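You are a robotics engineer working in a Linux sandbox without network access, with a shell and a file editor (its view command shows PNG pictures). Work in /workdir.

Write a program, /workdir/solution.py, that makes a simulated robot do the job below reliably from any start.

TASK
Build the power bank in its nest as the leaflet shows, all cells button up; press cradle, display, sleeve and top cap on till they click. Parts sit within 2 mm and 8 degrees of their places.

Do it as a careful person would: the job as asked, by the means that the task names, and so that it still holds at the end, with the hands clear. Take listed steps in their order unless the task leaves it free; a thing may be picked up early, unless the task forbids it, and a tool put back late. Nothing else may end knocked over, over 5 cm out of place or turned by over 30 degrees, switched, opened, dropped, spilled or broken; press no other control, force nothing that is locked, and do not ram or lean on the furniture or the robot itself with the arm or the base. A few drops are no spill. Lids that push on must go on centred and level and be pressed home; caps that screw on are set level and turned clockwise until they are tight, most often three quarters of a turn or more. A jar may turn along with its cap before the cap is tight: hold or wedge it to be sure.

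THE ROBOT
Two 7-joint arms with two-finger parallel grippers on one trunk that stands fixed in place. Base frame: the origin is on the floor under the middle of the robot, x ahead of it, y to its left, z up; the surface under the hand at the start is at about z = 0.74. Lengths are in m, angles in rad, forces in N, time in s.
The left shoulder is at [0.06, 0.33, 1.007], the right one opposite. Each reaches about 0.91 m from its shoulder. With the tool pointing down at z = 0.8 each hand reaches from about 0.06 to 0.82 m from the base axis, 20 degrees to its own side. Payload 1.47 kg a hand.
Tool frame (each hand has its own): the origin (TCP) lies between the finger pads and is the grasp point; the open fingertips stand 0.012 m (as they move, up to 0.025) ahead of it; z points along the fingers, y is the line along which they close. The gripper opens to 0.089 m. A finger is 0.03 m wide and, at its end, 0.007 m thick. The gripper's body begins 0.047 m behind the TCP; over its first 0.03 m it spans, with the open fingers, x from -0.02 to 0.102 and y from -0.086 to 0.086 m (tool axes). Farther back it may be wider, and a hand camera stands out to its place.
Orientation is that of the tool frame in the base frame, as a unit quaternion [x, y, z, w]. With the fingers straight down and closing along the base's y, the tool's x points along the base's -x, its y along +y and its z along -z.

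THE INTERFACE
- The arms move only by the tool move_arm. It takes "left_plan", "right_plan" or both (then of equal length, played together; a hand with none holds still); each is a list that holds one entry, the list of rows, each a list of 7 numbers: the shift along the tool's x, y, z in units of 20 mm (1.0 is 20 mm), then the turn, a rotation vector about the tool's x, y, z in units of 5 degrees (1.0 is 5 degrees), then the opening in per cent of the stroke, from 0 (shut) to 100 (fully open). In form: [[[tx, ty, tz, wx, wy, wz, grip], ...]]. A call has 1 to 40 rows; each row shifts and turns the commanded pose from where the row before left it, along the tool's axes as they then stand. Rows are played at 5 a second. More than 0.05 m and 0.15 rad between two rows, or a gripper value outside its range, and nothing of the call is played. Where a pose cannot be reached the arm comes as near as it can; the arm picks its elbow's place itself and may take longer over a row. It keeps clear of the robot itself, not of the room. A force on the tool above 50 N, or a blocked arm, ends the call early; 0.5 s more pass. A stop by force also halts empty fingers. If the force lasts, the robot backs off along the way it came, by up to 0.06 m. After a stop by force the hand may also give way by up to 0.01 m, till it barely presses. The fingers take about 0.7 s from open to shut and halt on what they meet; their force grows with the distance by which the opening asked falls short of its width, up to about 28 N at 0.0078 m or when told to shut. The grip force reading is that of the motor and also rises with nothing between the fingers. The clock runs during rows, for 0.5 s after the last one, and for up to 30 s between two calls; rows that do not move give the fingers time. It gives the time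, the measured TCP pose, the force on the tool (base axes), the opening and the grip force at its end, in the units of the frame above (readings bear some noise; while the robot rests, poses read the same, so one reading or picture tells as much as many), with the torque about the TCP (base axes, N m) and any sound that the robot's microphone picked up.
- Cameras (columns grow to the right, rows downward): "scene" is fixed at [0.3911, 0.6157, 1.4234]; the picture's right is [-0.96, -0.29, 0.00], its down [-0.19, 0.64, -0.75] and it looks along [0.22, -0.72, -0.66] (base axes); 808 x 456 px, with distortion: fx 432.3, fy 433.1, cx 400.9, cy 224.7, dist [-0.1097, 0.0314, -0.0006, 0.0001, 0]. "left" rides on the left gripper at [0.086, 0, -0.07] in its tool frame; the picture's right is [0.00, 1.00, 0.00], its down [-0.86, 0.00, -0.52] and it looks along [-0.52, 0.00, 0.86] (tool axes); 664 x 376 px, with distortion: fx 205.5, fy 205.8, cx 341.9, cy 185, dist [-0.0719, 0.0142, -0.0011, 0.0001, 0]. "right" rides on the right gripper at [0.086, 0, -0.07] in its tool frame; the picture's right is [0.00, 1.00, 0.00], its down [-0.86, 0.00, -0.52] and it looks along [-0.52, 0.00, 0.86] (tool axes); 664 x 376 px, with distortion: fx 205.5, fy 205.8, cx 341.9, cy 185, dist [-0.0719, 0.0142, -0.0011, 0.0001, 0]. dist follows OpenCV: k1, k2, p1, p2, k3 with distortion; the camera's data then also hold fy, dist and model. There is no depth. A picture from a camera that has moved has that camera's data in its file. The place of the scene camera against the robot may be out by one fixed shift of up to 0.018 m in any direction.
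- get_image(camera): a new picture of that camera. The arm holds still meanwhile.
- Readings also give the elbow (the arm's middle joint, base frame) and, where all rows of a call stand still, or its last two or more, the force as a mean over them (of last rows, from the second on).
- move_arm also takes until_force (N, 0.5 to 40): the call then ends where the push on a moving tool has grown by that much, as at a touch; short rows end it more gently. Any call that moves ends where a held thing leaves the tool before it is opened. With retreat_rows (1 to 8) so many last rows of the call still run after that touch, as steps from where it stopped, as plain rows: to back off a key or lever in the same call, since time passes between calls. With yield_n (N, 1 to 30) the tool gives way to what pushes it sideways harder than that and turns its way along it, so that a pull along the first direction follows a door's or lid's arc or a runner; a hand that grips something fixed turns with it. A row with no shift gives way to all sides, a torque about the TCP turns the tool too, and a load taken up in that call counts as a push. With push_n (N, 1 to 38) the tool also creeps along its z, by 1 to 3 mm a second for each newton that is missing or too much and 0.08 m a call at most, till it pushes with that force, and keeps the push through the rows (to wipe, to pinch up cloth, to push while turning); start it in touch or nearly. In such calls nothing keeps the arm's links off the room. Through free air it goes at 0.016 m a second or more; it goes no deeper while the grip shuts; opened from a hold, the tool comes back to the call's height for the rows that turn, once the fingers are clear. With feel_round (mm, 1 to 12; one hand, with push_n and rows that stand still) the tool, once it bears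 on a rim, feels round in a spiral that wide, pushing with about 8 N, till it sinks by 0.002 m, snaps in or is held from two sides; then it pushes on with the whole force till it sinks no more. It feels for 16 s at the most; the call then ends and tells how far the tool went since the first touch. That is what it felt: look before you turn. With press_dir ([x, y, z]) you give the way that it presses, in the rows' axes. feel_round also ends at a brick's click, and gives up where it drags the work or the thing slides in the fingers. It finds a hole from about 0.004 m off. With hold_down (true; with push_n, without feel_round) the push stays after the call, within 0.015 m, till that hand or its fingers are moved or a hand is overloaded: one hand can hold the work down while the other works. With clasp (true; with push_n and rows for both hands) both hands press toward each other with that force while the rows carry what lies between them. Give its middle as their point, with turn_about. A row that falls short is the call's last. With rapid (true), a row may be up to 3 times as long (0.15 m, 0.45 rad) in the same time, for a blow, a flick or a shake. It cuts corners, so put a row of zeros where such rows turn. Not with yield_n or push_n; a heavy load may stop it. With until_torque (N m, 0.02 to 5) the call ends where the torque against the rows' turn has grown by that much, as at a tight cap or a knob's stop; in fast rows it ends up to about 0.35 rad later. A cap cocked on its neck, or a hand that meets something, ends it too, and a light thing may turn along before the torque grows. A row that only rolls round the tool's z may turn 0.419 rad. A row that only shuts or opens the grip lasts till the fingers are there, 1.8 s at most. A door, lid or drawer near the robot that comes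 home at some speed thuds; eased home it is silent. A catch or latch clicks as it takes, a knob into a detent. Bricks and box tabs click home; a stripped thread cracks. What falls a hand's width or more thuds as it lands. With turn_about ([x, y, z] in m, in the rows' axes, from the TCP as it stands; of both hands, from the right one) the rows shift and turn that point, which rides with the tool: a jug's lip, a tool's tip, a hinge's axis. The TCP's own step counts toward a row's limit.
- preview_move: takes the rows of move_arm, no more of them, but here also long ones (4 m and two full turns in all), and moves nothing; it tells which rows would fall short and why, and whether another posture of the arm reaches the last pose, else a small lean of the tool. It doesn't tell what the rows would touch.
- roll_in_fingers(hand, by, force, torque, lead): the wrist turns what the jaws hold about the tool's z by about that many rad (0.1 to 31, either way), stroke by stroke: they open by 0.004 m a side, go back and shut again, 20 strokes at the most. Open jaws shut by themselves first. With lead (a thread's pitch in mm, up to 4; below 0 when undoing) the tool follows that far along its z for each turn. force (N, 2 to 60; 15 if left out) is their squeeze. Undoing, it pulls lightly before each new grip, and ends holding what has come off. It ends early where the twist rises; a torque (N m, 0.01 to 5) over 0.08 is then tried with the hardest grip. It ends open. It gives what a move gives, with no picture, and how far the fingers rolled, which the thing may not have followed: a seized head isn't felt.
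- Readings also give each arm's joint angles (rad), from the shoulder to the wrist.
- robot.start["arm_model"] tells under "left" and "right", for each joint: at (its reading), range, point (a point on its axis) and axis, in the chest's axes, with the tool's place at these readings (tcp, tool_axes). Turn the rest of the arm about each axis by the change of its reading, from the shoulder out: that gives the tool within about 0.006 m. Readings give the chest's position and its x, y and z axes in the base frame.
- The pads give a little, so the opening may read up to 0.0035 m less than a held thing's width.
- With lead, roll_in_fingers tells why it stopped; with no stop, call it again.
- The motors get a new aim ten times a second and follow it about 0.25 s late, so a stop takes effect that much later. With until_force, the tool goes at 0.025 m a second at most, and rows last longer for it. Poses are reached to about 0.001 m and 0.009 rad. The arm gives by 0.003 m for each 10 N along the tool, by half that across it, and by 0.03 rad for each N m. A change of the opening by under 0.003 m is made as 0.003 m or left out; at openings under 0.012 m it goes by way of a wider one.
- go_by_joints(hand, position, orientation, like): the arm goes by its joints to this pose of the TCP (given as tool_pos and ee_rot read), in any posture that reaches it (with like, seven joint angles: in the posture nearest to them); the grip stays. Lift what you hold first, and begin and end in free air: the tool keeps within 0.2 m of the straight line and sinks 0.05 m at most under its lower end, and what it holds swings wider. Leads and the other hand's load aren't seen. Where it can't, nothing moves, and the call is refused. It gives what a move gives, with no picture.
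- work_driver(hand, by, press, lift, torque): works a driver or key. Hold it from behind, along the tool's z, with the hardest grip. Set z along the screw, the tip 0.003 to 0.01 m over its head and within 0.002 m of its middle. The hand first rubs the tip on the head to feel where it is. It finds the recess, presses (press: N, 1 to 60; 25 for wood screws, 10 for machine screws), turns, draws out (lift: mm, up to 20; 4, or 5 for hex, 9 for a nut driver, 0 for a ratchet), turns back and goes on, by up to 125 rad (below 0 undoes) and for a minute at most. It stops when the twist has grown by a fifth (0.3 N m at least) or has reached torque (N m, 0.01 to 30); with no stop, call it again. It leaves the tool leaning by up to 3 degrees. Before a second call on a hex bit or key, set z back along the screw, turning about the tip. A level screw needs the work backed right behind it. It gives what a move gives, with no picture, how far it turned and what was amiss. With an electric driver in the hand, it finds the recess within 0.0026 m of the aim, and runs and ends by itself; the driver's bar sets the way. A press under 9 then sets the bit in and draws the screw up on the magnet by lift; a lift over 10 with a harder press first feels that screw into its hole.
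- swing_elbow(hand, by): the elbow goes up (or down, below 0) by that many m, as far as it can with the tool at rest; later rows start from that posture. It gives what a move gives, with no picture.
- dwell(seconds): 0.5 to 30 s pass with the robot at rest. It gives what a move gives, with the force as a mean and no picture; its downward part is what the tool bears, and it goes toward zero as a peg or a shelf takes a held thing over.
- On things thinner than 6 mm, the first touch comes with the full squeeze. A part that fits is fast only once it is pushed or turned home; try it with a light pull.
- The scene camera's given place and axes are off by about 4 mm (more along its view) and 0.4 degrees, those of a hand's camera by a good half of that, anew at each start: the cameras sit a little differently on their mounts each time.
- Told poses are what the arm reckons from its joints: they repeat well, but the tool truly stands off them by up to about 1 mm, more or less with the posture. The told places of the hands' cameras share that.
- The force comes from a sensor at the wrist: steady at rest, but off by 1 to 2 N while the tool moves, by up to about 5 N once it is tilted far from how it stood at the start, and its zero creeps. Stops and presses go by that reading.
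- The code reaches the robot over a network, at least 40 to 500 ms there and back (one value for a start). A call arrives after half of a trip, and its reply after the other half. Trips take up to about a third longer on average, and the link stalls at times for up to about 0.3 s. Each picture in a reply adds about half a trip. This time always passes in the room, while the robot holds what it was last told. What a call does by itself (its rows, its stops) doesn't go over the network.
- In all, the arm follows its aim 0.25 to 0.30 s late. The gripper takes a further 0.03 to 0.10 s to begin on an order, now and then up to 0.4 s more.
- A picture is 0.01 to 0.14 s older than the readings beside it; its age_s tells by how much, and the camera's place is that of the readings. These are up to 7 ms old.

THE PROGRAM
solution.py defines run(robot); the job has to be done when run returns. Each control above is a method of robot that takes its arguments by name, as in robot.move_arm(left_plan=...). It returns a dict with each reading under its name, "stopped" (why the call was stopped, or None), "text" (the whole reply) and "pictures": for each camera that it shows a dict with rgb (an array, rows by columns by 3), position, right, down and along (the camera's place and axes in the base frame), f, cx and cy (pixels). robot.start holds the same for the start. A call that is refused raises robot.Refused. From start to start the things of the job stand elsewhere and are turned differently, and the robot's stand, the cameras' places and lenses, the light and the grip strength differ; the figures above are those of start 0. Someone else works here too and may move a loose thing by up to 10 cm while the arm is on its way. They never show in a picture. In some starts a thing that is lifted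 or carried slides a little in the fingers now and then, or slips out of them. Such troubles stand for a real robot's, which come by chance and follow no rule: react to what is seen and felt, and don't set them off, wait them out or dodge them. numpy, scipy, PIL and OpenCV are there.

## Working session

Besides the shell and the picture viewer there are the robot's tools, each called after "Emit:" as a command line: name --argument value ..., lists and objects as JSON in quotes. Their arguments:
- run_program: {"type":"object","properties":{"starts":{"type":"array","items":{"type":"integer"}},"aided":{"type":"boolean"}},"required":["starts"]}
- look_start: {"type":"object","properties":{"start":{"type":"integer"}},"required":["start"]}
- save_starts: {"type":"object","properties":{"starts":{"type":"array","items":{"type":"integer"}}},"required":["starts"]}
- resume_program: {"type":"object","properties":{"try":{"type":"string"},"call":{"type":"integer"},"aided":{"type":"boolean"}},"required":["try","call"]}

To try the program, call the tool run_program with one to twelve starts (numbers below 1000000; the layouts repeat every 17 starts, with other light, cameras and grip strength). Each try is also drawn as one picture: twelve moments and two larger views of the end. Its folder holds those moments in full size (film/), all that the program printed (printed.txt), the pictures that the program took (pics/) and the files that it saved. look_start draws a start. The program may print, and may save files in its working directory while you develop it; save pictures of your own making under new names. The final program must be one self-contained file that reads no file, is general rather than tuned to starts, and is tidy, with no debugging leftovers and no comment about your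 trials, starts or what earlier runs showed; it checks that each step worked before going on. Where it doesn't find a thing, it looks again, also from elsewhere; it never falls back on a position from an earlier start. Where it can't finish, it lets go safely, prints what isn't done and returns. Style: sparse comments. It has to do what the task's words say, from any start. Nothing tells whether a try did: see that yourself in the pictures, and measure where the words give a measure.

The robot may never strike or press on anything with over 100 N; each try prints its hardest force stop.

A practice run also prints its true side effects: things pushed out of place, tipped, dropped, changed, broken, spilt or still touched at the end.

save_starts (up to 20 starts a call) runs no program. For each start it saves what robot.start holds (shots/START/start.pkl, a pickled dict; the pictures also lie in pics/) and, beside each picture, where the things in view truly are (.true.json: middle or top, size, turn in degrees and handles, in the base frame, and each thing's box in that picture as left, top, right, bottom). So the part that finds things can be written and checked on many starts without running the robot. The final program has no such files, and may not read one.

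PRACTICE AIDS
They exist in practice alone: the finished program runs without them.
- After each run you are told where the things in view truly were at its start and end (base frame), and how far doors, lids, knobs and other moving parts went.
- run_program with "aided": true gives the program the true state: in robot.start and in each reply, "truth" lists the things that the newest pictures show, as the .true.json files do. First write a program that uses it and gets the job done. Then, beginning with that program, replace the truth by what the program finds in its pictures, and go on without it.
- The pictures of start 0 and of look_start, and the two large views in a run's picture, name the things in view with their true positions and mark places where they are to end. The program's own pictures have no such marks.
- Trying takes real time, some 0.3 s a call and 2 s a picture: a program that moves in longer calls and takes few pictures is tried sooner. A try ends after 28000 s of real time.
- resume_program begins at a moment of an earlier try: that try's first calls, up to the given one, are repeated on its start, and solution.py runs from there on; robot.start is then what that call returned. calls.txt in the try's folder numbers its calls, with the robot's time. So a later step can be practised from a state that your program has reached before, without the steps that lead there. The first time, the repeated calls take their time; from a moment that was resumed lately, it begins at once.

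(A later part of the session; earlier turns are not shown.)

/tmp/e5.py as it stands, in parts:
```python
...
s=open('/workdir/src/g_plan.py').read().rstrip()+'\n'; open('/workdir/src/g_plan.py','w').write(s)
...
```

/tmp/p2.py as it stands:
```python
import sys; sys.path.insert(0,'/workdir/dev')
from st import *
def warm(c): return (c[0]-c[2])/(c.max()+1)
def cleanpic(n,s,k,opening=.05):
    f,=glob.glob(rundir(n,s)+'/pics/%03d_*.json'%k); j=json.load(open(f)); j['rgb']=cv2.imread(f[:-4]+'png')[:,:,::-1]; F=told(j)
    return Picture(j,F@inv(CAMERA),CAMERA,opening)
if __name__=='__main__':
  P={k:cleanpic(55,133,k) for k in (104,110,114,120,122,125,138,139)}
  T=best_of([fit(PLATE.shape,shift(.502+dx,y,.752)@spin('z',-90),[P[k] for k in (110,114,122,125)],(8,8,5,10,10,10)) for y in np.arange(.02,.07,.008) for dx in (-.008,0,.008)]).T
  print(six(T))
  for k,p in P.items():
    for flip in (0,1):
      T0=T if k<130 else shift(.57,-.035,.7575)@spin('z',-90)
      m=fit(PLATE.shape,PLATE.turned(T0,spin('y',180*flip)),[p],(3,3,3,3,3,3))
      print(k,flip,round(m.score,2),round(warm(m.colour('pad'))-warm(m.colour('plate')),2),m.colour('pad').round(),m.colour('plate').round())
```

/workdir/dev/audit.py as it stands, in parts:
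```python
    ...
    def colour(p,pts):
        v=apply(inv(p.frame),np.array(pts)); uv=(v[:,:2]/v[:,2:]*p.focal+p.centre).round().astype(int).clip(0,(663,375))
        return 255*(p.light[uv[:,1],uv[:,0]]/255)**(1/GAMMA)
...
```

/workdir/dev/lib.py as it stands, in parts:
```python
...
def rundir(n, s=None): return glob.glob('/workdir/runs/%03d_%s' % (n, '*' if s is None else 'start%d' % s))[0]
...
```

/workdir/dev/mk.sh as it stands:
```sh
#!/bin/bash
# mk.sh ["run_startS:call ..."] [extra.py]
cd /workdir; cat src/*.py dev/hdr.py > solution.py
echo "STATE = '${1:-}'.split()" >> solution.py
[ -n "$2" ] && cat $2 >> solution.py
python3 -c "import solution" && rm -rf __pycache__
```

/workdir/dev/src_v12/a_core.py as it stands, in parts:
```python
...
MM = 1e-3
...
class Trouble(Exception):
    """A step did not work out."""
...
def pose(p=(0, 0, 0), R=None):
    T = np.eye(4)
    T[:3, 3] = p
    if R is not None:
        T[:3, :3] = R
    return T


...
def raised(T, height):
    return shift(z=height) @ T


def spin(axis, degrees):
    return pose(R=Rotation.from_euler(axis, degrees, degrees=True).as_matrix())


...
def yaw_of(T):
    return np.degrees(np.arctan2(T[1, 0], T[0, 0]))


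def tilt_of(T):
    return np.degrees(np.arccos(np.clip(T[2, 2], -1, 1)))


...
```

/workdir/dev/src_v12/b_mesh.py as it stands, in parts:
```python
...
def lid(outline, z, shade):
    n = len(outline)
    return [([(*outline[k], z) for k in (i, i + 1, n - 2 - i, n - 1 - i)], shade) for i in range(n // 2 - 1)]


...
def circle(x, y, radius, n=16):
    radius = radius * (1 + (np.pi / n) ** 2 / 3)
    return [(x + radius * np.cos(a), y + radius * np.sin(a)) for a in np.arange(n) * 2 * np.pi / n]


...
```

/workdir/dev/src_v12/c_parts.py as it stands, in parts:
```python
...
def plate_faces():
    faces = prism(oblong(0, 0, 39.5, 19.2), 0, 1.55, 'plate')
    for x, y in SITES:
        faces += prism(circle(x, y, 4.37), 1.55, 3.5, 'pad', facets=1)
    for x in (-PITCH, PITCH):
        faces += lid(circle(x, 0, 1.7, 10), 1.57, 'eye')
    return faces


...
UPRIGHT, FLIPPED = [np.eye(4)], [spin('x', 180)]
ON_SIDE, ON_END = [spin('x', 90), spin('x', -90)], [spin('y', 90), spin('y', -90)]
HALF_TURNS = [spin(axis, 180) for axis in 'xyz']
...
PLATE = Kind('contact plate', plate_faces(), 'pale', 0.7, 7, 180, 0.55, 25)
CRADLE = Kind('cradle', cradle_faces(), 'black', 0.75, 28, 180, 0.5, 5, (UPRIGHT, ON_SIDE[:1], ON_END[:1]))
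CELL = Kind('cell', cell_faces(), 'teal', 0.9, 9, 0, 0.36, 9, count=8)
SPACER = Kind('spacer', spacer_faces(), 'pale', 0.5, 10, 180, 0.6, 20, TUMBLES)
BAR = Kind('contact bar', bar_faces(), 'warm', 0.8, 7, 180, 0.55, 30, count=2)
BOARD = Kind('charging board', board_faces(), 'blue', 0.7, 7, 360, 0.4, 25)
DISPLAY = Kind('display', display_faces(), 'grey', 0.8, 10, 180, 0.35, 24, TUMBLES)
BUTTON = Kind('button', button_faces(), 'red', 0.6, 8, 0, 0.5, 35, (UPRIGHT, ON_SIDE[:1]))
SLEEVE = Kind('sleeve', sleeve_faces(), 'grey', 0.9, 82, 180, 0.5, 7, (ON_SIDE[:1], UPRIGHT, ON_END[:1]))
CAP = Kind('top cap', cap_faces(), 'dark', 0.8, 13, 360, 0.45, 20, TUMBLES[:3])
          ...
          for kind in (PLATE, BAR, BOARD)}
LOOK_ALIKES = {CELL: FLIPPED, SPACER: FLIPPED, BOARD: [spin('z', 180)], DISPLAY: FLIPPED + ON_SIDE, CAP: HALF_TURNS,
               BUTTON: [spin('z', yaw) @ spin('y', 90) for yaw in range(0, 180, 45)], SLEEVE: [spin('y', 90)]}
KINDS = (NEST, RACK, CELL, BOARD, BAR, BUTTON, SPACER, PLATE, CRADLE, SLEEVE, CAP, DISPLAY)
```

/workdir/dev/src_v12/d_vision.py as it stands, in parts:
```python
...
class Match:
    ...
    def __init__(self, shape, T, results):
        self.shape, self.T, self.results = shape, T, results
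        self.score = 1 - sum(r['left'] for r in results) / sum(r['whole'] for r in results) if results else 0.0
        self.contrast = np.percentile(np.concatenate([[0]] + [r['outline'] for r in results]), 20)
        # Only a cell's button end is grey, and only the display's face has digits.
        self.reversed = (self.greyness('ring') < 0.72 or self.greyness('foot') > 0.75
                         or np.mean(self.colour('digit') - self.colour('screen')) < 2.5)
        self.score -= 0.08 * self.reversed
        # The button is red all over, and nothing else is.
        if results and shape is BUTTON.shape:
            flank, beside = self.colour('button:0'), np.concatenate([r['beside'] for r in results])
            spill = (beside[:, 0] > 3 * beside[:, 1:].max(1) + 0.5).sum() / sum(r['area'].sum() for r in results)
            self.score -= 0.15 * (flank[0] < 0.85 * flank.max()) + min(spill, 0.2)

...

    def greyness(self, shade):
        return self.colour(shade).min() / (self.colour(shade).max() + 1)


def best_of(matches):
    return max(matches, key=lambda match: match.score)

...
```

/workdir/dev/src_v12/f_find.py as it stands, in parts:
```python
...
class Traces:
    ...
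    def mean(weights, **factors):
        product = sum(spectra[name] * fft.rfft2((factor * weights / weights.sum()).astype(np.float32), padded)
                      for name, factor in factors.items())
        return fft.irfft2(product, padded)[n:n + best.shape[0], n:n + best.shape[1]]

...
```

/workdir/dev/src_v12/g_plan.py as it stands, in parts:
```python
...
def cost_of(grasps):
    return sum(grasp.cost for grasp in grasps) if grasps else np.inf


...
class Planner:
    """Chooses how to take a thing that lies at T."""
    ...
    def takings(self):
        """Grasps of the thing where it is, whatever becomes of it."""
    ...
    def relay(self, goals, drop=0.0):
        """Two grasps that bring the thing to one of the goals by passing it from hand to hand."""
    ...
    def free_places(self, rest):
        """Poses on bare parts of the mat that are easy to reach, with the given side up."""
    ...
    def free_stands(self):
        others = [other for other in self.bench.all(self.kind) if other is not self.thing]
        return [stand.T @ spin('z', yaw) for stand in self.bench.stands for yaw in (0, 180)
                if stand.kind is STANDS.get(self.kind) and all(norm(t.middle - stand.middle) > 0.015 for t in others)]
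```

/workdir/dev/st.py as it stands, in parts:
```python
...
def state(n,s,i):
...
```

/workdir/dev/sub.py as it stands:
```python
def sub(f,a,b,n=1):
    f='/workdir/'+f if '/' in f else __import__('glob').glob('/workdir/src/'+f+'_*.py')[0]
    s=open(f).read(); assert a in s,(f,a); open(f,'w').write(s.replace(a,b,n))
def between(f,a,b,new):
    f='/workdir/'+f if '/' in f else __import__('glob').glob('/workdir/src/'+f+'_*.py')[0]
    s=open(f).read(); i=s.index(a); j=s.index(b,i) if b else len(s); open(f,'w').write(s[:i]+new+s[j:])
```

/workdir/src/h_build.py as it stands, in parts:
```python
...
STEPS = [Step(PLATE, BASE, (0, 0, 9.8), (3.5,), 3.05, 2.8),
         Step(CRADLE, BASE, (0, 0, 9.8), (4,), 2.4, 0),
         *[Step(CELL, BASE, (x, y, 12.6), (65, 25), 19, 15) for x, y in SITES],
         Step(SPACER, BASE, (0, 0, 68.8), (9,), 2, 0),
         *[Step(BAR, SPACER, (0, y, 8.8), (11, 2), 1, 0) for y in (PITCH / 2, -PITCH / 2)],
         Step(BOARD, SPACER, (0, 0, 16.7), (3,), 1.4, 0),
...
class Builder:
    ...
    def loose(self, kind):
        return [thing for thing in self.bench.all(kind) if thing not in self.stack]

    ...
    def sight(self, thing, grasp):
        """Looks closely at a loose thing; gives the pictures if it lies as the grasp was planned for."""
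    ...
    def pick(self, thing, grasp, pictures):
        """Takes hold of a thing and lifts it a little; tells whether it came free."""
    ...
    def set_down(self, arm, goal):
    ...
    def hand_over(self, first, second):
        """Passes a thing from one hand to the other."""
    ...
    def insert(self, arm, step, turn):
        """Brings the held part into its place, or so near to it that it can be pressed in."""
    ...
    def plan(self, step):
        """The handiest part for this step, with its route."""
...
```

```bash
cd /workdir; python3 - <<'E'
import sys; sys.path.insert(0,'/workdir/dev')
from sub import *
sub('d','''        # Only a cell's button end is grey, and only the display's face has digits.
        self.reversed = (self.greyness('ring') < 0.72 or self.greyness('foot') > 0.75
                         or np.mean(self.colour('digit') - self.colour('screen')) < 2.5)
''','''        # Only a cell's button end is grey, only the display's face has digits, and only the plate's top has brass pads.
        self.reversed = (self.greyness('ring') < 0.72 or self.greyness('foot') > 0.75
                         or np.mean(self.colour('digit') - self.colour('screen')) < 2.5
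                         or self.warmth('pad') - self.warmth('plate') < 0.025 and self.colour('plate').min() < 245)
''')
sub('d','''    def greyness(self, shade):
        return self.colour(shade).min() / (self.colour(shade).max() + 1)
''','''    def greyness(self, shade):
        return self.colour(shade).min() / (self.colour(shade).max() + 1)

    def warmth(self, shade):
        return self.colour(shade) @ (1, 0, -1) / (self.colour(shade).max() + 1)
''')
sub('c','''        faces += lid(circle(x, 0, 1.7, 10), 1.57, 'eye')
''','''        faces += lid(circle(x, 0, 1.7, 10), 1.57, 'eye') + lid(circle(x, 0, 1.7, 10)[::-1], -0.02, 'eye')
''')
between('c','LOOK_ALIKES = {','KINDS = (','''LOOK_ALIKES = {PLATE: FLIPPED, CELL: FLIPPED, SPACER: FLIPPED, BOARD: [spin('z', 180)], DISPLAY: FLIPPED + ON_SIDE,
               BUTTON: [spin('z', yaw) @ spin('y', 90) for yaw in range(0, 180, 45)], SLEEVE: [spin('y', 90)],
               CAP: HALF_TURNS}
''')
E
python3 /tmp/p2.py
cat > dev/exp14.py <<'E'
_advance, TURNED = Builder.advance, set()
def advance(self, step):
    if step.kind in TURNED or step.kind not in FLIP: return _advance(self, step)
    TURNED.add(step.kind)
    thing = self.plan(step)[0]; self.handled = thing
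    rng = np.random.default_rng(int(abs(thing.T[0, 3]) * 1e7) % 100000)
    planner = Planner(self.bench, self.arms, thing)
    rests = FLIP[step.kind]; rest = rests[rng.integers(len(rests))]
    places = planner.free_places(rest)[12 * rng.integers(2):][:12]
    places = [places[i] for i in rng.permutation(12)[:4]]
    grasps = planner.relay(places, 0.004) or planner.relay(places, 0.02)
    log('TESTFLIP plan', step.kind.name, round(tilt_of(rest)), len(grasps), cost_of(grasps))
    if not grasps: return False
    pictures = self.sight(thing, grasps[0])
    if not pictures or not self.pick(thing, grasps[0], pictures):
        TURNED.discard(step.kind); return False
    self.hand_over(*grasps)
    self.set_down(grasps[1].arm, grasps[1].goal)
    thing.T, thing.lost = raised(pose(thing.T[:3, 3]) @ spin('z', yaw_of(thing.T) + 10), 0.05), True
    raise Trouble(f'TESTFLIP {thing.kind.name} {(thing.middle / MM).round()}')
FLIP = {PLATE: FLIPPED, CRADLE: FLIPPED, SPACER: FLIPPED + ON_SIDE[:1], BAR: FLIPPED, BOARD: FLIPPED, CAP: FLIPPED}
Builder.advance = advance
DEV['max'] = 16
E
cat > /tmp/f.py <<'E'
import sys; sys.path.insert(0,'/workdir/dev')
from st import *
fs=sorted(int(os.path.basename(f)[5:-4]) for f in glob.glob(rundir(46,108)+'/state*.pkl'))
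B=state(46,108,fs[0])
for kind,rests in {PLATE: FLIPPED, CRADLE: FLIPPED, SPACER: FLIPPED + ON_SIDE[:1], BAR: FLIPPED, BOARD: FLIPPED, CAP: FLIPPED}.items():
  for rest in rests:
    t=B.loose(kind)[0]; P=Planner(B.bench,B.arms,t); places=P.free_places(rest)[:12:3]; t0=time.time()
    g=P.relay(places,.004) or P.relay(places,.02); print(kind.name,round(tilt_of(rest)),cost_of(g),round(time.time()-t0))
    if g:
        T=t.T; t.T=g[1].goal; step=next(s for s in STEPS if s.kind is kind)
        Q=Planner(B.bench,B.arms,t); pl=Q.free_stands() or Q.free_places(np.eye(4)); r=Q.relay(pl[:24:2] if pl[4:] else pl); print('   back',cost_of(r),[round(x.width/MM) for x in r],len(Q.takings())); t.T=T
E
python3 /tmp/f.py
```

```text
[505.64  40.88 751.12   6.04   6.61 -92.83]
104 0 0.82 0.0 [259. 262. 262.] [260. 264. 263.]
104 1 0.82 nan [nan nan nan] [nan nan nan]
110 0 0.74 0.01 [204. 209. 203.] [200. 206. 200.]
110 1 0.83 nan [nan nan nan] [nan nan nan]
114 0 0.54 0.0 [117. 124. 116.] [119. 125. 118.]
114 1 0.61 nan [nan nan nan] [nan nan nan]
120 0 0.71 0.0 [182. 193. 199.] [184. 194. 201.]
120 1 0.8 nan [nan nan nan] [nan nan nan]
122 0 0.54 0.0 [112. 122. 124.] [116. 127. 129.]
122 1 0.62 nan [nan nan nan] [nan nan nan]
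125 0 0.54 0.0 [ 90.  98. 100.] [ 96. 104. 106.]
125 1 0.63 nan [nan nan nan] [nan nan nan]
138 0 0.5 -0.0 [133. 141. 147.] [134. 143. 147.]
138 1 0.58 nan [nan nan nan] [nan nan nan]
139 0 0.5 -0.0 [136. 145. 150.] [138. 146. 151.]
139 1 0.58 nan [nan nan nan] [nan nan nan]
contact plate 180 4.922039656629073 4
   back 9.373236217456997 [38, 38] 204
cradle 180 2.076145281476338 3
   back 1.8152396955793437 [42, 42] 250
spacer 180 5.9492319768921975 5
   back 8.971386446782594 [42, 42] 250
spacer 90 14.832641062728328 5
   back 7.819980031693682 [83, 42] 234
contact bar 180 inf 4
charging board 180 9.509500485800835 5
   back 9.168695837640175 [37, 37] 250
top cap 180 10.123002484167657 5
   back 9.590897790201268 [47, 47] 250
```

```bash
cd /workdir; dev/mk.sh "" dev/exp14.py; df -h /workdir | tail -1
```

```text
/dev/vda        252G  4.7G   77G   6% /
```

Emit:
run_program --starts '[137,138,139,140]' --aided true

```text
start 137: the program ran to its end; ended at 933 s after 440 calls; force stops 1, the hardest at 50 N; side effects: none; picture: runs/056_start137/film.png
truly, at the start (base frame, m): contact plate middle [0.495, 0.145, 0.755], turned -90.0 degrees; lithium cell middle [0.621, -0.125, 0.778], turned 166.0 degrees; lithium cell middle [0.732, 0.035, 0.778], turned -177.0 degrees; lithium cell middle [0.568, -0.186, 0.778], turned -28.0 degrees; lithium cell middle [0.73, -0.246, 0.778], turned 179.0 degrees; lithium cell middle [0.729, -0.12, 0.778], turned 6.0 degrees; lithium cell middle [0.621, -0.05, 0.778], turned 30.0 degrees; lithium cell middle [0.61, -0.183, 0.778], turned 137.0 degrees; lithium cell middle [0.685, -0.253, 0.778], turned 20.0 degrees; cell spacer middle [0.671, 0.054, 0.756], turned -60.0 degrees; contact bar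 middle [0.485, 0.27, 0.758], turned -90.0 degrees; contact bar middle [0.53, 0.27, 0.758], turned -90.0 degrees; charging board middle [0.6, 0.27, 0.76], turned -90.0 degrees; power button cap middle [0.733, 0.192, 0.751], turned 35.0 degrees; cell cradle middle [0.65, 0.159, 0.76], turned 111.0 degrees; charge display middle [0.652, 0.362, 0.749], turned -114.0 degrees
truly, at the end (base frame, m): contact plate middle [0.421, 0.1, 0.744], turned 81.0 degrees; lithium cell middle [0.621, -0.125, 0.778], turned 166.0 degrees; lithium cell middle [0.732, 0.035, 0.778], turned -177.0 degrees; lithium cell middle [0.568, -0.186, 0.778], turned -28.0 degrees; lithium cell middle [0.73, -0.246, 0.778], turned 179.0 degrees; lithium cell middle [0.729, -0.12, 0.778], turned 6.0 degrees; lithium cell middle [0.621, -0.05, 0.778], turned 30.0 degrees; lithium cell middle [0.61, -0.183, 0.778], turned 137.0 degrees; lithium cell middle [0.685, -0.253, 0.778], turned 20.0 degrees; cell spacer middle [0.671, 0.054, 0.756], turned -60.0 degrees; contact bar middle [0.485, 0.27, 0.758], turned -90.0 degrees; contact bar middle [0.53, 0.27, 0.758], turned -90.0 degrees; charging board middle [0.6, 0.27, 0.76], turned -90.0 degrees; cell cradle middle [0.65, 0.159, 0.76], turned 111.0 degrees; charge display middle [0.652, 0.362, 0.749], turned -113.0 degrees; metal sleeve middle [0.505, -0.218, 0.769], turned -68.0 degrees
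the contact plate slipped out of the fingers; looking again
the contact plate was missed; looking again
the contact plate was missed; looking again
the contact plate was missed; looking again
the contact plate was missed; looking again
the contact plate was missed; looking again
the contact plate was missed; looking again
the contact plate was missed; looking again
not done: contact plate, cradle, cell, cell, cell, cell, cell, cell, cell, cell, spacer, contact bar, contact bar, charging board, display, button, sleeve, top cap

start 138: the program ran to its end; ended at 1637 s after 750 calls; force stops 0; side effects: none; picture: runs/056_start138/film.png
truly, at the start (base frame, m): contact plate middle [0.495, 0.145, 0.755], turned -90.0 degrees; lithium cell middle [0.692, -0.018, 0.778], turned 59.0 degrees; lithium cell middle [0.638, -0.025, 0.778], turned -165.0 degrees; lithium cell middle [0.739, 0.033, 0.778], turned 79.0 degrees; lithium cell middle [0.655, -0.304, 0.778], turned 73.0 degrees; lithium cell middle [0.652, 0.022, 0.778], turned -6.0 degrees; lithium cell middle [0.578, -0.098, 0.778], turned -131.0 degrees; lithium cell middle [0.564, -0.142, 0.778], turned -80.0 degrees; lithium cell middle [0.698, -0.239, 0.778], turned -132.0 degrees; cell spacer middle [0.682, 0.112, 0.756], turned -171.0 degrees; contact bar middle [0.485, 0.27, 0.758], turned -90.0 degrees; contact bar middle [0.53, 0.27, 0.758], turned -90.0 degrees; charging board middle [0.6, 0.27, 0.76], turned -90.0 degrees; power button cap middle [0.7, 0.188, 0.751], turned -147.0 degrees; cell cradle middle [0.57, 0.145, 0.76], turned -90.0 degrees; charge display middle [0.555, 0.347, 0.751], turned -56.0 degrees
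truly, at the end (base frame, m): contact plate middle [0.569, 0.014, 0.757], turned -90.0 degrees; lithium cell middle [0.692, -0.018, 0.778], turned 59.0 degrees; lithium cell middle [0.638, -0.025, 0.778], turned -165.0 degrees; lithium cell middle [0.739, 0.033, 0.778], turned 79.0 degrees; lithium cell middle [0.655, -0.304, 0.778], turned 73.0 degrees; lithium cell middle [0.652, 0.022, 0.778], turned -6.0 degrees; lithium cell middle [0.578, -0.098, 0.778], turned -131.0 degrees; lithium cell middle [0.564, -0.142, 0.778], turned -80.0 degrees; lithium cell middle [0.698, -0.239, 0.778], turned -132.0 degrees; cell spacer middle [0.682, 0.112, 0.756], turned -171.0 degrees; contact bar middle [0.485, 0.27, 0.758], turned -90.0 degrees; contact bar middle [0.53, 0.27, 0.758], turned -90.0 degrees; charging board middle [0.6, 0.27, 0.76], turned -90.0 degrees; power button cap middle [0.7, 0.188, 0.751], turned -147.0 degrees; cell cradle middle [0.564, -0.271, 0.76], turned 0.0 degrees; charge display middle [0.555, 0.347, 0.751], turned -56.0 degrees
TESTFLIP contact plate [ 491. -103.  802.]; looking again
TESTFLIP cradle [ 494. -100.  839.]; looking again
the cradle does not go in; looking again
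the cradle is not home; looking again
the cradle was missed; looking again
the cradle does not go in; looking again
the cradle does not go in; looking again
the cradle does not go in; looking again
the cradle does not go in; looking again
not done: cradle, cell, cell, cell, cell, cell, cell, cell, cell, spacer, contact bar, contact bar, charging board, display, button, sleeve, top cap

start 139: the program ran to its end; ended at 1384 s after 711 calls; force stops 0; side effects: none; picture: runs/056_start139/film.png
truly, at the start (base frame, m): contact plate middle [0.495, 0.095, 0.755], turned -90.0 degrees; lithium cell middle [0.571, 0.04, 0.778], turned -30.0 degrees; lithium cell middle [0.548, 0.088, 0.778], turned -88.0 degrees; lithium cell middle [0.699, 0.077, 0.778], turned -116.0 degrees; lithium cell middle [0.622, -0.334, 0.778], turned 42.0 degrees; lithium cell middle [0.69, 0.004, 0.778], turned 117.0 degrees; lithium cell middle [0.564, -0.166, 0.778], turned 149.0 degrees; lithium cell middle [0.614, -0.187, 0.778], turned 80.0 degrees; lithium cell middle [0.581, -0.42, 0.749], turned 177.0 degrees; cell spacer middle [0.65, 0.095, 0.756], turned -90.0 degrees; contact bar middle [0.485, 0.22, 0.758], turned -90.0 degrees; contact bar middle [0.53, 0.22, 0.758], turned -90.0 degrees; charging board middle [0.6, 0.22, 0.76], turned -90.0 degrees; cell cradle middle [0.68, -0.083, 0.76], turned 179.0 degrees; charge display middle [0.718, 0.318, 0.745], turned 83.0 degrees; metal sleeve middle [0.45, -0.187, 0.769], turned -139.0 degrees
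truly, at the end (base frame, m): contact plate middle [0.569, -0.034, 0.757], turned 91.0 degrees; lithium cell middle [0.571, 0.04, 0.778], turned -30.0 degrees; lithium cell middle [0.548, 0.088, 0.778], turned -88.0 degrees; lithium cell middle [0.699, 0.077, 0.778], turned -116.0 degrees; lithium cell middle [0.622, -0.334, 0.778], turned 42.0 degrees; lithium cell middle [0.69, 0.004, 0.778], turned 117.0 degrees; lithium cell middle [0.564, -0.166, 0.778], turned 149.0 degrees; lithium cell middle [0.614, -0.187, 0.778], turned 80.0 degrees; lithium cell middle [0.581, -0.42, 0.749], turned 177.0 degrees; cell spacer middle [0.65, 0.095, 0.756], turned -90.0 degrees; contact bar middle [0.485, 0.22, 0.758], turned -90.0 degrees; contact bar middle [0.53, 0.22, 0.758], turned -90.0 degrees; charging board middle [0.6, 0.22, 0.76], turned -90.0 degrees; cell cradle middle [0.535, -0.29, 0.76], turned 179.0 degrees; charge display middle [0.718, 0.318, 0.745], turned 83.0 degrees; metal sleeve middle [0.45, -0.187, 0.769], turned -139.0 degrees
TESTFLIP contact plate [ 501. -313.  801.]; looking again
TESTFLIP cradle [ 494. -320.  838.]; looking again
the cradle is not home; looking again
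the cradle does not go in; looking again
the cradle does not go in; looking again
the cradle was missed; looking again
the cradle does not go in; looking again
the cradle is not home; looking again
the cradle does not go in; looking again
not done: cradle, cell, cell, cell, cell, cell, cell, cell, cell, spacer, contact bar, contact bar, charging board, display, button, sleeve, top cap

start 140: the program ran to its end; ended at 1546 s after 767 calls; force stops 0; side effects: none; picture: runs/056_start140/film.png
truly, at the start (base frame, m): contact plate middle [0.545, 0.045, 0.755], turned -90.0 degrees; lithium cell middle [0.775, -0.095, 0.778], turned 146.0 degrees; lithium cell middle [0.761, -0.001, 0.778], turned -5.0 degrees; lithium cell middle [0.786, -0.193, 0.778], turned -55.0 degrees; lithium cell middle [0.692, -0.359, 0.778], turned 8.0 degrees; lithium cell middle [0.753, -0.134, 0.778], turned 126.0 degrees; lithium cell middle [0.623, -0.222, 0.778], turned 160.0 degrees; lithium cell middle [0.718, -0.127, 0.778], turned 13.0 degrees; lithium cell middle [0.606, -0.321, 0.778], turned -102.0 degrees; cell spacer middle [0.747, 0.129, 0.756], turned -40.0 degrees; contact bar middle [0.535, 0.17, 0.758], turned -90.0 degrees; contact bar middle [0.58, 0.17, 0.758], turned -90.0 degrees; charging board middle [0.65, 0.17, 0.76], turned -90.0 degrees; power button cap middle [0.688, -0.081, 0.751], turned 153.0 degrees; cell cradle middle [0.642, 0.059, 0.76], turned 158.0 degrees; charge display middle [0.646, 0.236, 0.751], turned 112.0 degrees
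truly, at the end (base frame, m): contact plate middle [0.62, -0.085, 0.757], turned 90.0 degrees; lithium cell middle [0.775, -0.095, 0.778], turned 146.0 degrees; lithium cell middle [0.761, -0.001, 0.778], turned -5.0 degrees; lithium cell middle [0.786, -0.193, 0.778], turned -55.0 degrees; lithium cell middle [0.692, -0.359, 0.778], turned 8.0 degrees; lithium cell middle [0.753, -0.134, 0.778], turned 126.0 degrees; lithium cell middle [0.623, -0.222, 0.778], turned 160.0 degrees; lithium cell middle [0.718, -0.127, 0.778], turned 13.0 degrees; lithium cell middle [0.606, -0.321, 0.778], turned -102.0 degrees; cell spacer middle [0.747, 0.129, 0.756], turned -40.0 degrees; contact bar middle [0.535, 0.17, 0.758], turned -90.0 degrees; contact bar middle [0.58, 0.17, 0.758], turned -90.0 degrees; charging board middle [0.65, 0.17, 0.76], turned -90.0 degrees; power button cap middle [0.688, -0.081, 0.751], turned 153.0 degrees; cell cradle middle [0.622, -0.083, 0.771], turned -90.0 degrees; charge display middle [0.646, 0.236, 0.751], turned 112.0 degrees
the contact plate slipped out of the fingers; looking again
the contact plate slipped out of the fingers; looking again
TESTFLIP cradle [634.  50. 838.]; looking again
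the cradle is not home; looking again
the cradle slipped out of the fingers; looking again
the cradle does not go in; looking again
the cradle does not go in; looking again
the cradle does not go in; looking again
the cradle does not go in; looking again
the cradle is not home; looking again
not done: cradle, cell, cell, cell, cell, cell, cell, cell, cell, spacer, contact bar, contact bar, charging board, display, button, sleeve, top cap
```

```bash
cd /workdir; ls; ls tries 2>/dev/null | tail -20; cat dev/lg.sh; cat dev/exp14.py
```

```text
dev
pics
runs
shots
solution.py
src
start0
#!/bin/bash
# lg.sh run start
cat /workdir/runs/$(printf %03d $((10#$1)))_start$2/dev.txt | sed -E 's/^ *([0-9]+) +[0-9]+ /\1 /; s/the force on the tool changed by as much as was asked//; s/; the commanded pose[^[]*//; s/stopped in row//; s/\[ +/[/g; s/ +\]/]/g' | tr -s ' ' | cut -c1-${W:-150}
_advance, TURNED = Builder.advance, set()
def advance(self, step):
    if step.kind in TURNED or step.kind not in FLIP: return _advance(self, step)
    TURNED.add(step.kind)
    thing = self.plan(step)[0]; self.handled = thing
    rng = np.random.default_rng(int(abs(thing.T[0, 3]) * 1e7) % 100000)
    planner = Planner(self.bench, self.arms, thing)
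    rests = FLIP[step.kind]; rest = rests[rng.integers(len(rests))]
    places = planner.free_places(rest)[12 * rng.integers(2):][:12]
    places = [places[i] for i in rng.permutation(12)[:4]]
    grasps = planner.relay(places, 0.004) or planner.relay(places, 0.02)
    log('TESTFLIP plan', step.kind.name, round(tilt_of(rest)), len(grasps), cost_of(grasps))
    if not grasps: return False
    pictures = self.sight(thing, grasps[0])
    if not pictures or not self.pick(thing, grasps[0], pictures):
        TURNED.discard(step.kind); return False
    self.hand_over(*grasps)
    self.set_down(grasps[1].arm, grasps[1].goal)
    thing.T, thing.lost = raised(pose(thing.T[:3, 3]) @ spin('z', yaw_of(thing.T) + 10), 0.05), True
    raise Trouble(f'TESTFLIP {thing.kind.name} {(thing.middle / MM).round()}')
FLIP = {PLATE: FLIPPED, CRADLE: FLIPPED, SPACER: FLIPPED + ON_SIDE[:1], BAR: FLIPPED, BOARD: FLIPPED, CAP: FLIPPED}
Builder.advance = advance
DEV['max'] = 16
```

```bash
cd /workdir; W=125 dev/lg.sh 56 138 | head -150
```

```text
1 elbow [60.91 -22.52 -22.12 118.37 -8.31 82.68 -138.48] 
2 elbow [61.59 -21.6 -33.69 121.3 -12.2 77.12 -147.59] 
36 nest right [569.87 15.86 746.58] -89.85
44 nest left [569.79 15.4 746.15] -89.96
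44 == STEP 0 contact plate cpu 23
44 TESTFLIP plan contact plate 180 2 10.286169365240575
47 sight contact plate 0.78 [-0.11 -0.01 0.04 0. 0. -0.14] [494.66 145.48 756.38] 0.0 1
49 last look 0.75 [0.44 -0.53 0.14 0.07 0.09 -0.03]
51 gripped 38.3 [0.23 -0.04 -0.11] [-0.1 -0.4 0.4]
56 in hand contact plate [0.54 0.52 0.52 0.49 0.49 0.46 0.28 0.26] [-0.24 -0.13 0.04 0.05 -0.12 -0.04]
60 offered 0.57 [-0.93 0.72 -1.05 0.92 0.79 -0.19] [2.2 0.9 0.3]
62 offered 0.61 [0.33 0.39 0.76 -0.15 -0.66 0.28] [2. 0.8 0.5]
64 gripped 38.3 [-0.12 -0.1 -0.02] [1.8 1. 1.3]
64 taken True [1.8 1. 1.3]
66 received 0.66 [-0.12 -0.08 -0.09 -0.59 -0.37 0.03]
73 in hand contact plate [0.66 0.64 0.64 0.61 0.61 0.58 -0.47 0.51] [-0.19 -0.11 -0.02 -0.39 0.15 -0.02]
75 set down [0.53 -0.2 0.22] [-0.2 0.5 0.2]
76 TROUBLE TESTFLIP contact plate [491. -103. 802.]
110 HUNT contact plate True 0.8 [491.68 -102.58 747.3] 180 [491.45 -102.6 748.34] 180.0
110 == STEP 0 contact plate cpu 40
110 grasp right STAGE 8.7 [32. 0. -21.33] 0 38
110 grasp left STAGE 0.5 [-4. 0. 22.23] 0 38
113 sight contact plate 0.81 [0.07 -0.09 0.02 0. 0. -0.01] [491.51 -102.52 748.33] 180.0 1
115 last look 0.71 [0.99 -0.38 0.12 0. 0.3 -0.29]
117 gripped 38.3 [0.09 0.49 -0.09] [-0.1 -0.1 0.2]
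122 in hand contact plate [0.65 0.53 0.57 0.48 0.55 0.45 0.32 0.31] [-0.2 0. 0.01 0.12 0.35 -0.07]
126 offered 0.41 [-0.25 -0.89 0.34 -0.71 0.22 -0.08] [0.8 0.8 0.7]
128 offered 0.51 [0.26 0.2 -0.67 -0.86 0.6 -0.03] [1.1 1.1 0.9]
130 gripped 38.3 [-0.16 0.09 0.38] [1. 1.1 1.4]
130 taken True [1. 1.1 1.4]
132 received 0.56 [0.23 -0.02 0.03 0.28 -0.81 0.]
139 in hand contact plate [0.64 0.62 0.62 0.59 0.59 0.57 0.56 0.53] [-0.08 0.07 -0.03 0.22 0.32 0.02]
141 set down [0.24 -0.01 0.51] [-0.1 -0.4 0.2]
142 == STEP 0 contact plate cpu 48
142 grasp left direct 1.5 [-0. 0. 22.23] 0 38
144 sight contact plate 0.78 [-0.1 -0.23 0.04 -0. -0. -0.] [494.42 145.7 756.38] 0.0 1
146 last look 0.75 [0.51 0.04 0.08 -0. -0.1 0.06]
148 gripped 38.3 [0.24 -0.36 -0.01] [0.3 0.2 0.]
151 in hand contact plate [0.63 0.6 0.61 0.58 0.58 0.55 -0.69 -0.71] [0.11 -0.01 0. 1.09 -0.06 -0.01]
151 track base 0.79 [0.46 0.34 0.19 -0.15] [0.46 0.34 -0.15]
153 in hand contact plate [0.67 0.65 0.64 0.62 0.61 0.59 -0.63 -0.67] [-0. 0.09 -0.02 0.59 -0.46 0.03]
154 lower [0.3 -0.29 2.65] [0.1 -0.2 0.]
157 track base 0.75 [-0.16 -0.31 0.04 -0.06] [0.3 0.03 -0.21]
157 inspect contact plate 0.76 [0.34 0.27 0.33 0.45 -0.92 0.27] 0.72
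157 == STEP 1 cradle cpu 50
157 TESTFLIP plan cradle 180 2 2.363768589399544
160 sight cradle 0.66 [0.48 -0.43 -0.07 -0. -0. -0.04] [570.07 145.83 760.51] 0.0 1
162 last look 0.63 [0.06 -0.36 0.07 0. -0.04 -0.02]
165 gripped 42.4 [0.17 0.19 0.06] [-0.1 -0.4 0.1]
170 in hand cradle [0.79 0.76 0.76 0.74 0.73 0.71 0.64 0.5] [-0.58 -0.03 0.03 0. 0.12 0.06]
174 offered 0.7 [-0.23 0.68 -0.01 -0.37 0.73 -0.41] [1.5 0.6 0.7]
176 offered 0.66 [0.32 -0.11 -0.13 0. -0.57 0.28] [1.8 1.2 0.6]
178 gripped 42.4 [-0.01 0.06 -0.96] [1.6 0.8 0.6]
178 taken True [1.6 0.8 0.6]
180 received 0.74 [-0.32 0.04 0.27 -0.04 0.06 0.01]
187 in hand cradle [0.64 0.61 0.61 0.59 0.58 0.56 0.55 0.52] [0.03 -0.03 -0.03 -0.01 0.13 0.01]
189 set down [-0.07 -0.41 0.6] [-0.7 -0.1 0.3]
190 TROUBLE TESTFLIP cradle [494. -100. 839.]
224 HUNT cradle True 0.58 [494.19 -100.09 759.73] 0 [494.15 -100.16 760.58] 0.0
224 == STEP 1 cradle cpu 77
224 grasp right direct 1.3 [-0. 0. 39.72] 0 42
227 sight cradle 0.59 [0.58 -0.14 -0.04 0. 0. 0.05] [494.32 -100.73 760.54] 0.0 1
229 last look 0.59 [-0.4 -0.1 -0.1 -0.09 -0.31 -0.04]
234 gripped 42.4 [-0.13 -0.05 -0.4] [-0.4 0.7 -0.4]
239 in hand cradle [0.66 0.63 0.64 0.61 0.61 0.59 0.58 0.55] [-0.43 0.02 0.23 -0.03 0.3 -0.03]
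239 track base 0.74 [-0.38 0.46 0.06 0.06] [-0.08 0.49 -0.14]
241 in hand cradle [0.63 0.61 0.6 0.58 0.58 0.55 -0.51 0.57] [-0.05 0.03 0.11 -0.03 -0.03 0.02]
242 lower [0.07 0.51 3.96] [0.1 0.4 0.4]
243 FEEL [4.17 5.91 1.16] [-0.9 -0.2 1.1] ): it sank and bears again, or is held fro
248 in hand cradle [0.64 0.62 0.62 0.59 0.59 0.56 0.56 0.53] [0.09 -0. 0.02 0.2 -0.02 -0.05]
248 track base 0.71 [-0.98 -0.08 0.04 0.03] [-1.07 0.41 -0.12]
250 in hand cradle [0.59 0.57 0.57 0.54 0.54 0.51 -0.59 0.51] [-0.09 0.01 0.02 -0.13 0.04 0.02]
251 lower [-0.71 -0.28 3.42] [-0.3 0.4 -0.7]
252 FEEL [1.89 2.62 0.92] [-0.1 -0.6 3.4] 
257 in hand cradle [0.66 0.63 0.63 0.6 0.6 0.58 0.57 0.54] [-0.11 -0.04 0.02 -0.1 0.05 0.01]
257 track base 0.69 [0.72 -0.77 -0.01 0.26] [-0.35 -0.36 0.15]
259 in hand cradle [0.61 0.59 0.59 0.57 0.56 0.54 -0.55 0.55] [0.08 0.02 -0.05 -0.14 0.01 0.01]
260 lower [-0.7 0.33 3.35] [-0.4 0.4 -0.4]
261 FEEL [-4.2 2.53 0.95] [-0.2 -0.1 4.8] 
266 in hand cradle [0.67 0.65 0.65 0.63 0.62 0.6 0.59 0.57] [-0.07 -0.02 0.03 0.01 -0.01 -0.03]
266 track base 0.69 [-0.01 -0.29 0.02 -0.27] [-0.36 -0.65 -0.13]
268 in hand cradle [0.61 0.58 0.58 0.55 0.55 0.52 -0.56 0.54] [0.07 0.02 -0.06 -0.05 0.06 0.02]
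269 lower [0.69 0.2 3.88] [-0.4 0.2 0.9]
270 FEEL [-1.01 6.2 1.18] [-0.3 -0.2 1.9] ): it sank and bears again, or is held fro
271 TROUBLE the cradle does not go in
275 in hand cradle [0.71 0.68 0.68 0.66 0.65 0.63 0.62 0.6] [-0.06 -0. 0.07 0.01 0.15 -0.07]
277 set down [-0.17 -0.6 0.39] [-0.2 0.3 0.5]
312 HUNT cradle True 0.62 [563.63 -269.95 759.96] 179 [563.58 -269.74 760.58] 0.0
312 == STEP 1 cradle cpu 121
312 grasp right direct 0.7 [-0. 0. 39.72] 0 42
315 sight cradle 0.52 [0.76 0.05 -0.08 0. 0. -0.09] [564.34 -269.68 760.5] 0.0 1
317 last look 0.49 [0.17 -0.04 -0.13 -0.06 -0.55 -0.22]
319 gripped 42.4 [0.06 0.02 0.3] [0. 0.3 0.3]
324 in hand cradle [0.65 0.62 0.63 0.6 0.6 0.57 0.57 0.54] [-0.39 0.03 0.11 -0. 0.34 -0.19]
324 track base 0.72 [-0.51 1.13 0.03 -0.18] [-0.86 0.48 -0.31]
326 in hand cradle [0.59 0.57 0.57 0.54 0.54 0.51 0.36 0.51] [-0.12 0.01 0.12 -0.03 -0.14 -0.01]
327 lower [0.08 0.04 4.17] [0. 0.2 0.4]
328 FEEL [1.68 0.54 1.27] [0.7 0.6 0.9] ): it sank and bears again, or is held fro
329 push [572. 18.1 4.07] 0.2 [-0.1 0.1 5.6] 0 
330 push [572.1 18.1 4.07] 0.2 [0.3 -0.1 10.] 0 
331 push [572.1 18.1 3.97] 0.1 [-1.2 -0.3 16.2] 0 
332 push [572.1 18. 3.97] 0.3 [-1.2 -0.2 20.4] 0 
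333 push [572.1 18. 3.87] 0.3 [-1.2 -0.7 24.1] 0 
334 push [572.1 17.9 3.17] 0.8 [-0.9 -0.9 27.7] 0 
335 push [572. 17.9 0.37] 0.6 [1.3 0.4 28.4] 0 
336 push [572.1 17.5 -2.73] 0.7 [3. 2.7 27.8] 0 
341 TOUCH [-0.2 0.25 -3.36] [0. 0.2 1.9]
341 TROUBLE the cradle is not home
368 == STEP 1 cradle cpu 126
372 TOUCH [0.13 -0.27 -3.52] [-0.3 -0.1 2.5]
372 grasp left direct 1.2 [-0. 0. 39.72] 0 42
376 sight cradle 0.66 [0.33 -1.19 -8.16 -1.01 4.83 0.06] [569.41 15.22 762.17] 4.9 2
376 == STEP 1 cradle cpu 127
379 TOUCH [-0.32 -0.26 -4.92] [0.1 -0.4 0.4]
379 grasp left direct 1.3 [-0. 0. 39.72] 5 42
383 sight cradle 0.7 [0.35 0.35 -0.59 2.05 3.17 1.69] [569.25 14.14 761.46] 8.1 2
385 last look 0.6 [-1.29 -0.48 -0.21 -0.02 0.06 0.43]
385 BOTH 0.64 [0.07 -0.08 0.88 -0.09 -0.29 0.38]
385 AGAIN 0.57 [-0.3 0.01 -0.01 0.04 -0.09 0.03]
391 gripped 33.5 [0.19 0.1 0.66] [0.1 0.1 0.2]
392 TROUBLE the cradle was missed
427 HUNT cradle True 0.63 [566.29 74.35 767.66] 11 [566.51 74.41 767.68] 11.7
427 == STEP 1 cradle cpu 169
427 grasp right direct 1.8 [2.03 0. 39.5] 2 42
434 sight cradle 0.63 [0.21 0.87 0.98 1.15 0.66 -0.01] [567.11 74.26 768.71] 11.1 2
436 last look 0.65 [-0.22 -0.36 0.07 -0.2 0.26 0.07]
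438 gripped 42.4 [-0.03 -0.28 0.33] [0.3 0. 0.]
443 in hand cradle [0.56 0.53 0.55 0.53 0.52 0.5 0.49 0.47] [0.16 -0.02 0.15 0.61 -0.19 0.04]
443 track base 0.71 [1.17 -0.52 0.04 0.07] [0.3 -0.04 -0.24]
445 in hand cradle [0.69 0.66 0.67 0.64 0.64 0.63 0.61 0.6] [-0.19 -0.01 0.17 0.14 0.54 0.04]
446 lower [0.1 -0.2 4.62] [0.6 0.5 0.6]
447 FEEL [6.2 2.6 1.52] [-0.6 1.2 2.9] 
452 in hand cradle [0.59 0.57 0.57 0.55 0.54 0.52 0.51 0.49] [-0.11 0. 0.13 0.01 -0.38 0.01]
452 track base 0.72 [-0.17 0.2 0.07 0.1] [0.14 0.16 -0.14]
454 in hand cradle [0.69 0.66 0.66 0.64 0.64 0.62 0.61 0.59] [-0. -0. 0.13 0.1 0.31 0.02]
455 lower [0.54 0.15 4.17] [0.3 0.7 0.6]
456 FEEL [3.14 5.35 1.27] [0.7 0.5 0.5] ): it sank and bears again, or is held fro
461 in hand cradle [0.6 0.58 0.58 0.55 0.55 0.52 0.52 0.49] [-0.06 0.02 0.07 -0.05 -0.37 -0.01]
461 track base 0.68 [-1.28 -0.12 0.02 -0.09] [-1.14 0.05 -0.23]
463 in hand cradle [0.68 0.65 0.65 0.64 0.62 0.59 0.6 0.57] [0.02 -0.02 0.04 0.03 0.41 0.01]
464 lower [0.6 0.16 4.05] [0.5 0.1 0.4]
465 FEEL [4.2 3.26 1.15] [0.4 0.3 1.2] ): it sank and bears again, or is held fro
470 in hand cradle [0.6 0.57 0.58 0.55 0.55 0.52 0.52 0.49] [0.12 0.03 0.07 -0.01 -0.73 -0.06]
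470 track base 0.7 [0.56 0.19 0.03 -0.05] [-0.58 0.23 -0.28]
472 in hand cradle [0.69 0.68 0.67 0.64 0.65 0.62 0.62 0.59] [-0.16 -0.04 0.02 0.14 0.79 0.04]
473 lower [0.55 1.16 4.07] [0.2 0.2 0.7]
474 FEEL [4.85 1.76 1.07] [0.4 0. 1.5] ): it sank and bears again, or is held fro
475 TROUBLE the cradle does not go in
479 in hand cradle [0.64 0.62 0.63 0.63 0.6 0.61 0.57 0.58] [0.07 0.1 0.09 0.05 -0.66 -0.05]
481 set down [0.43 -0.54 0.46] [0.2 0.5 -0.3]
```

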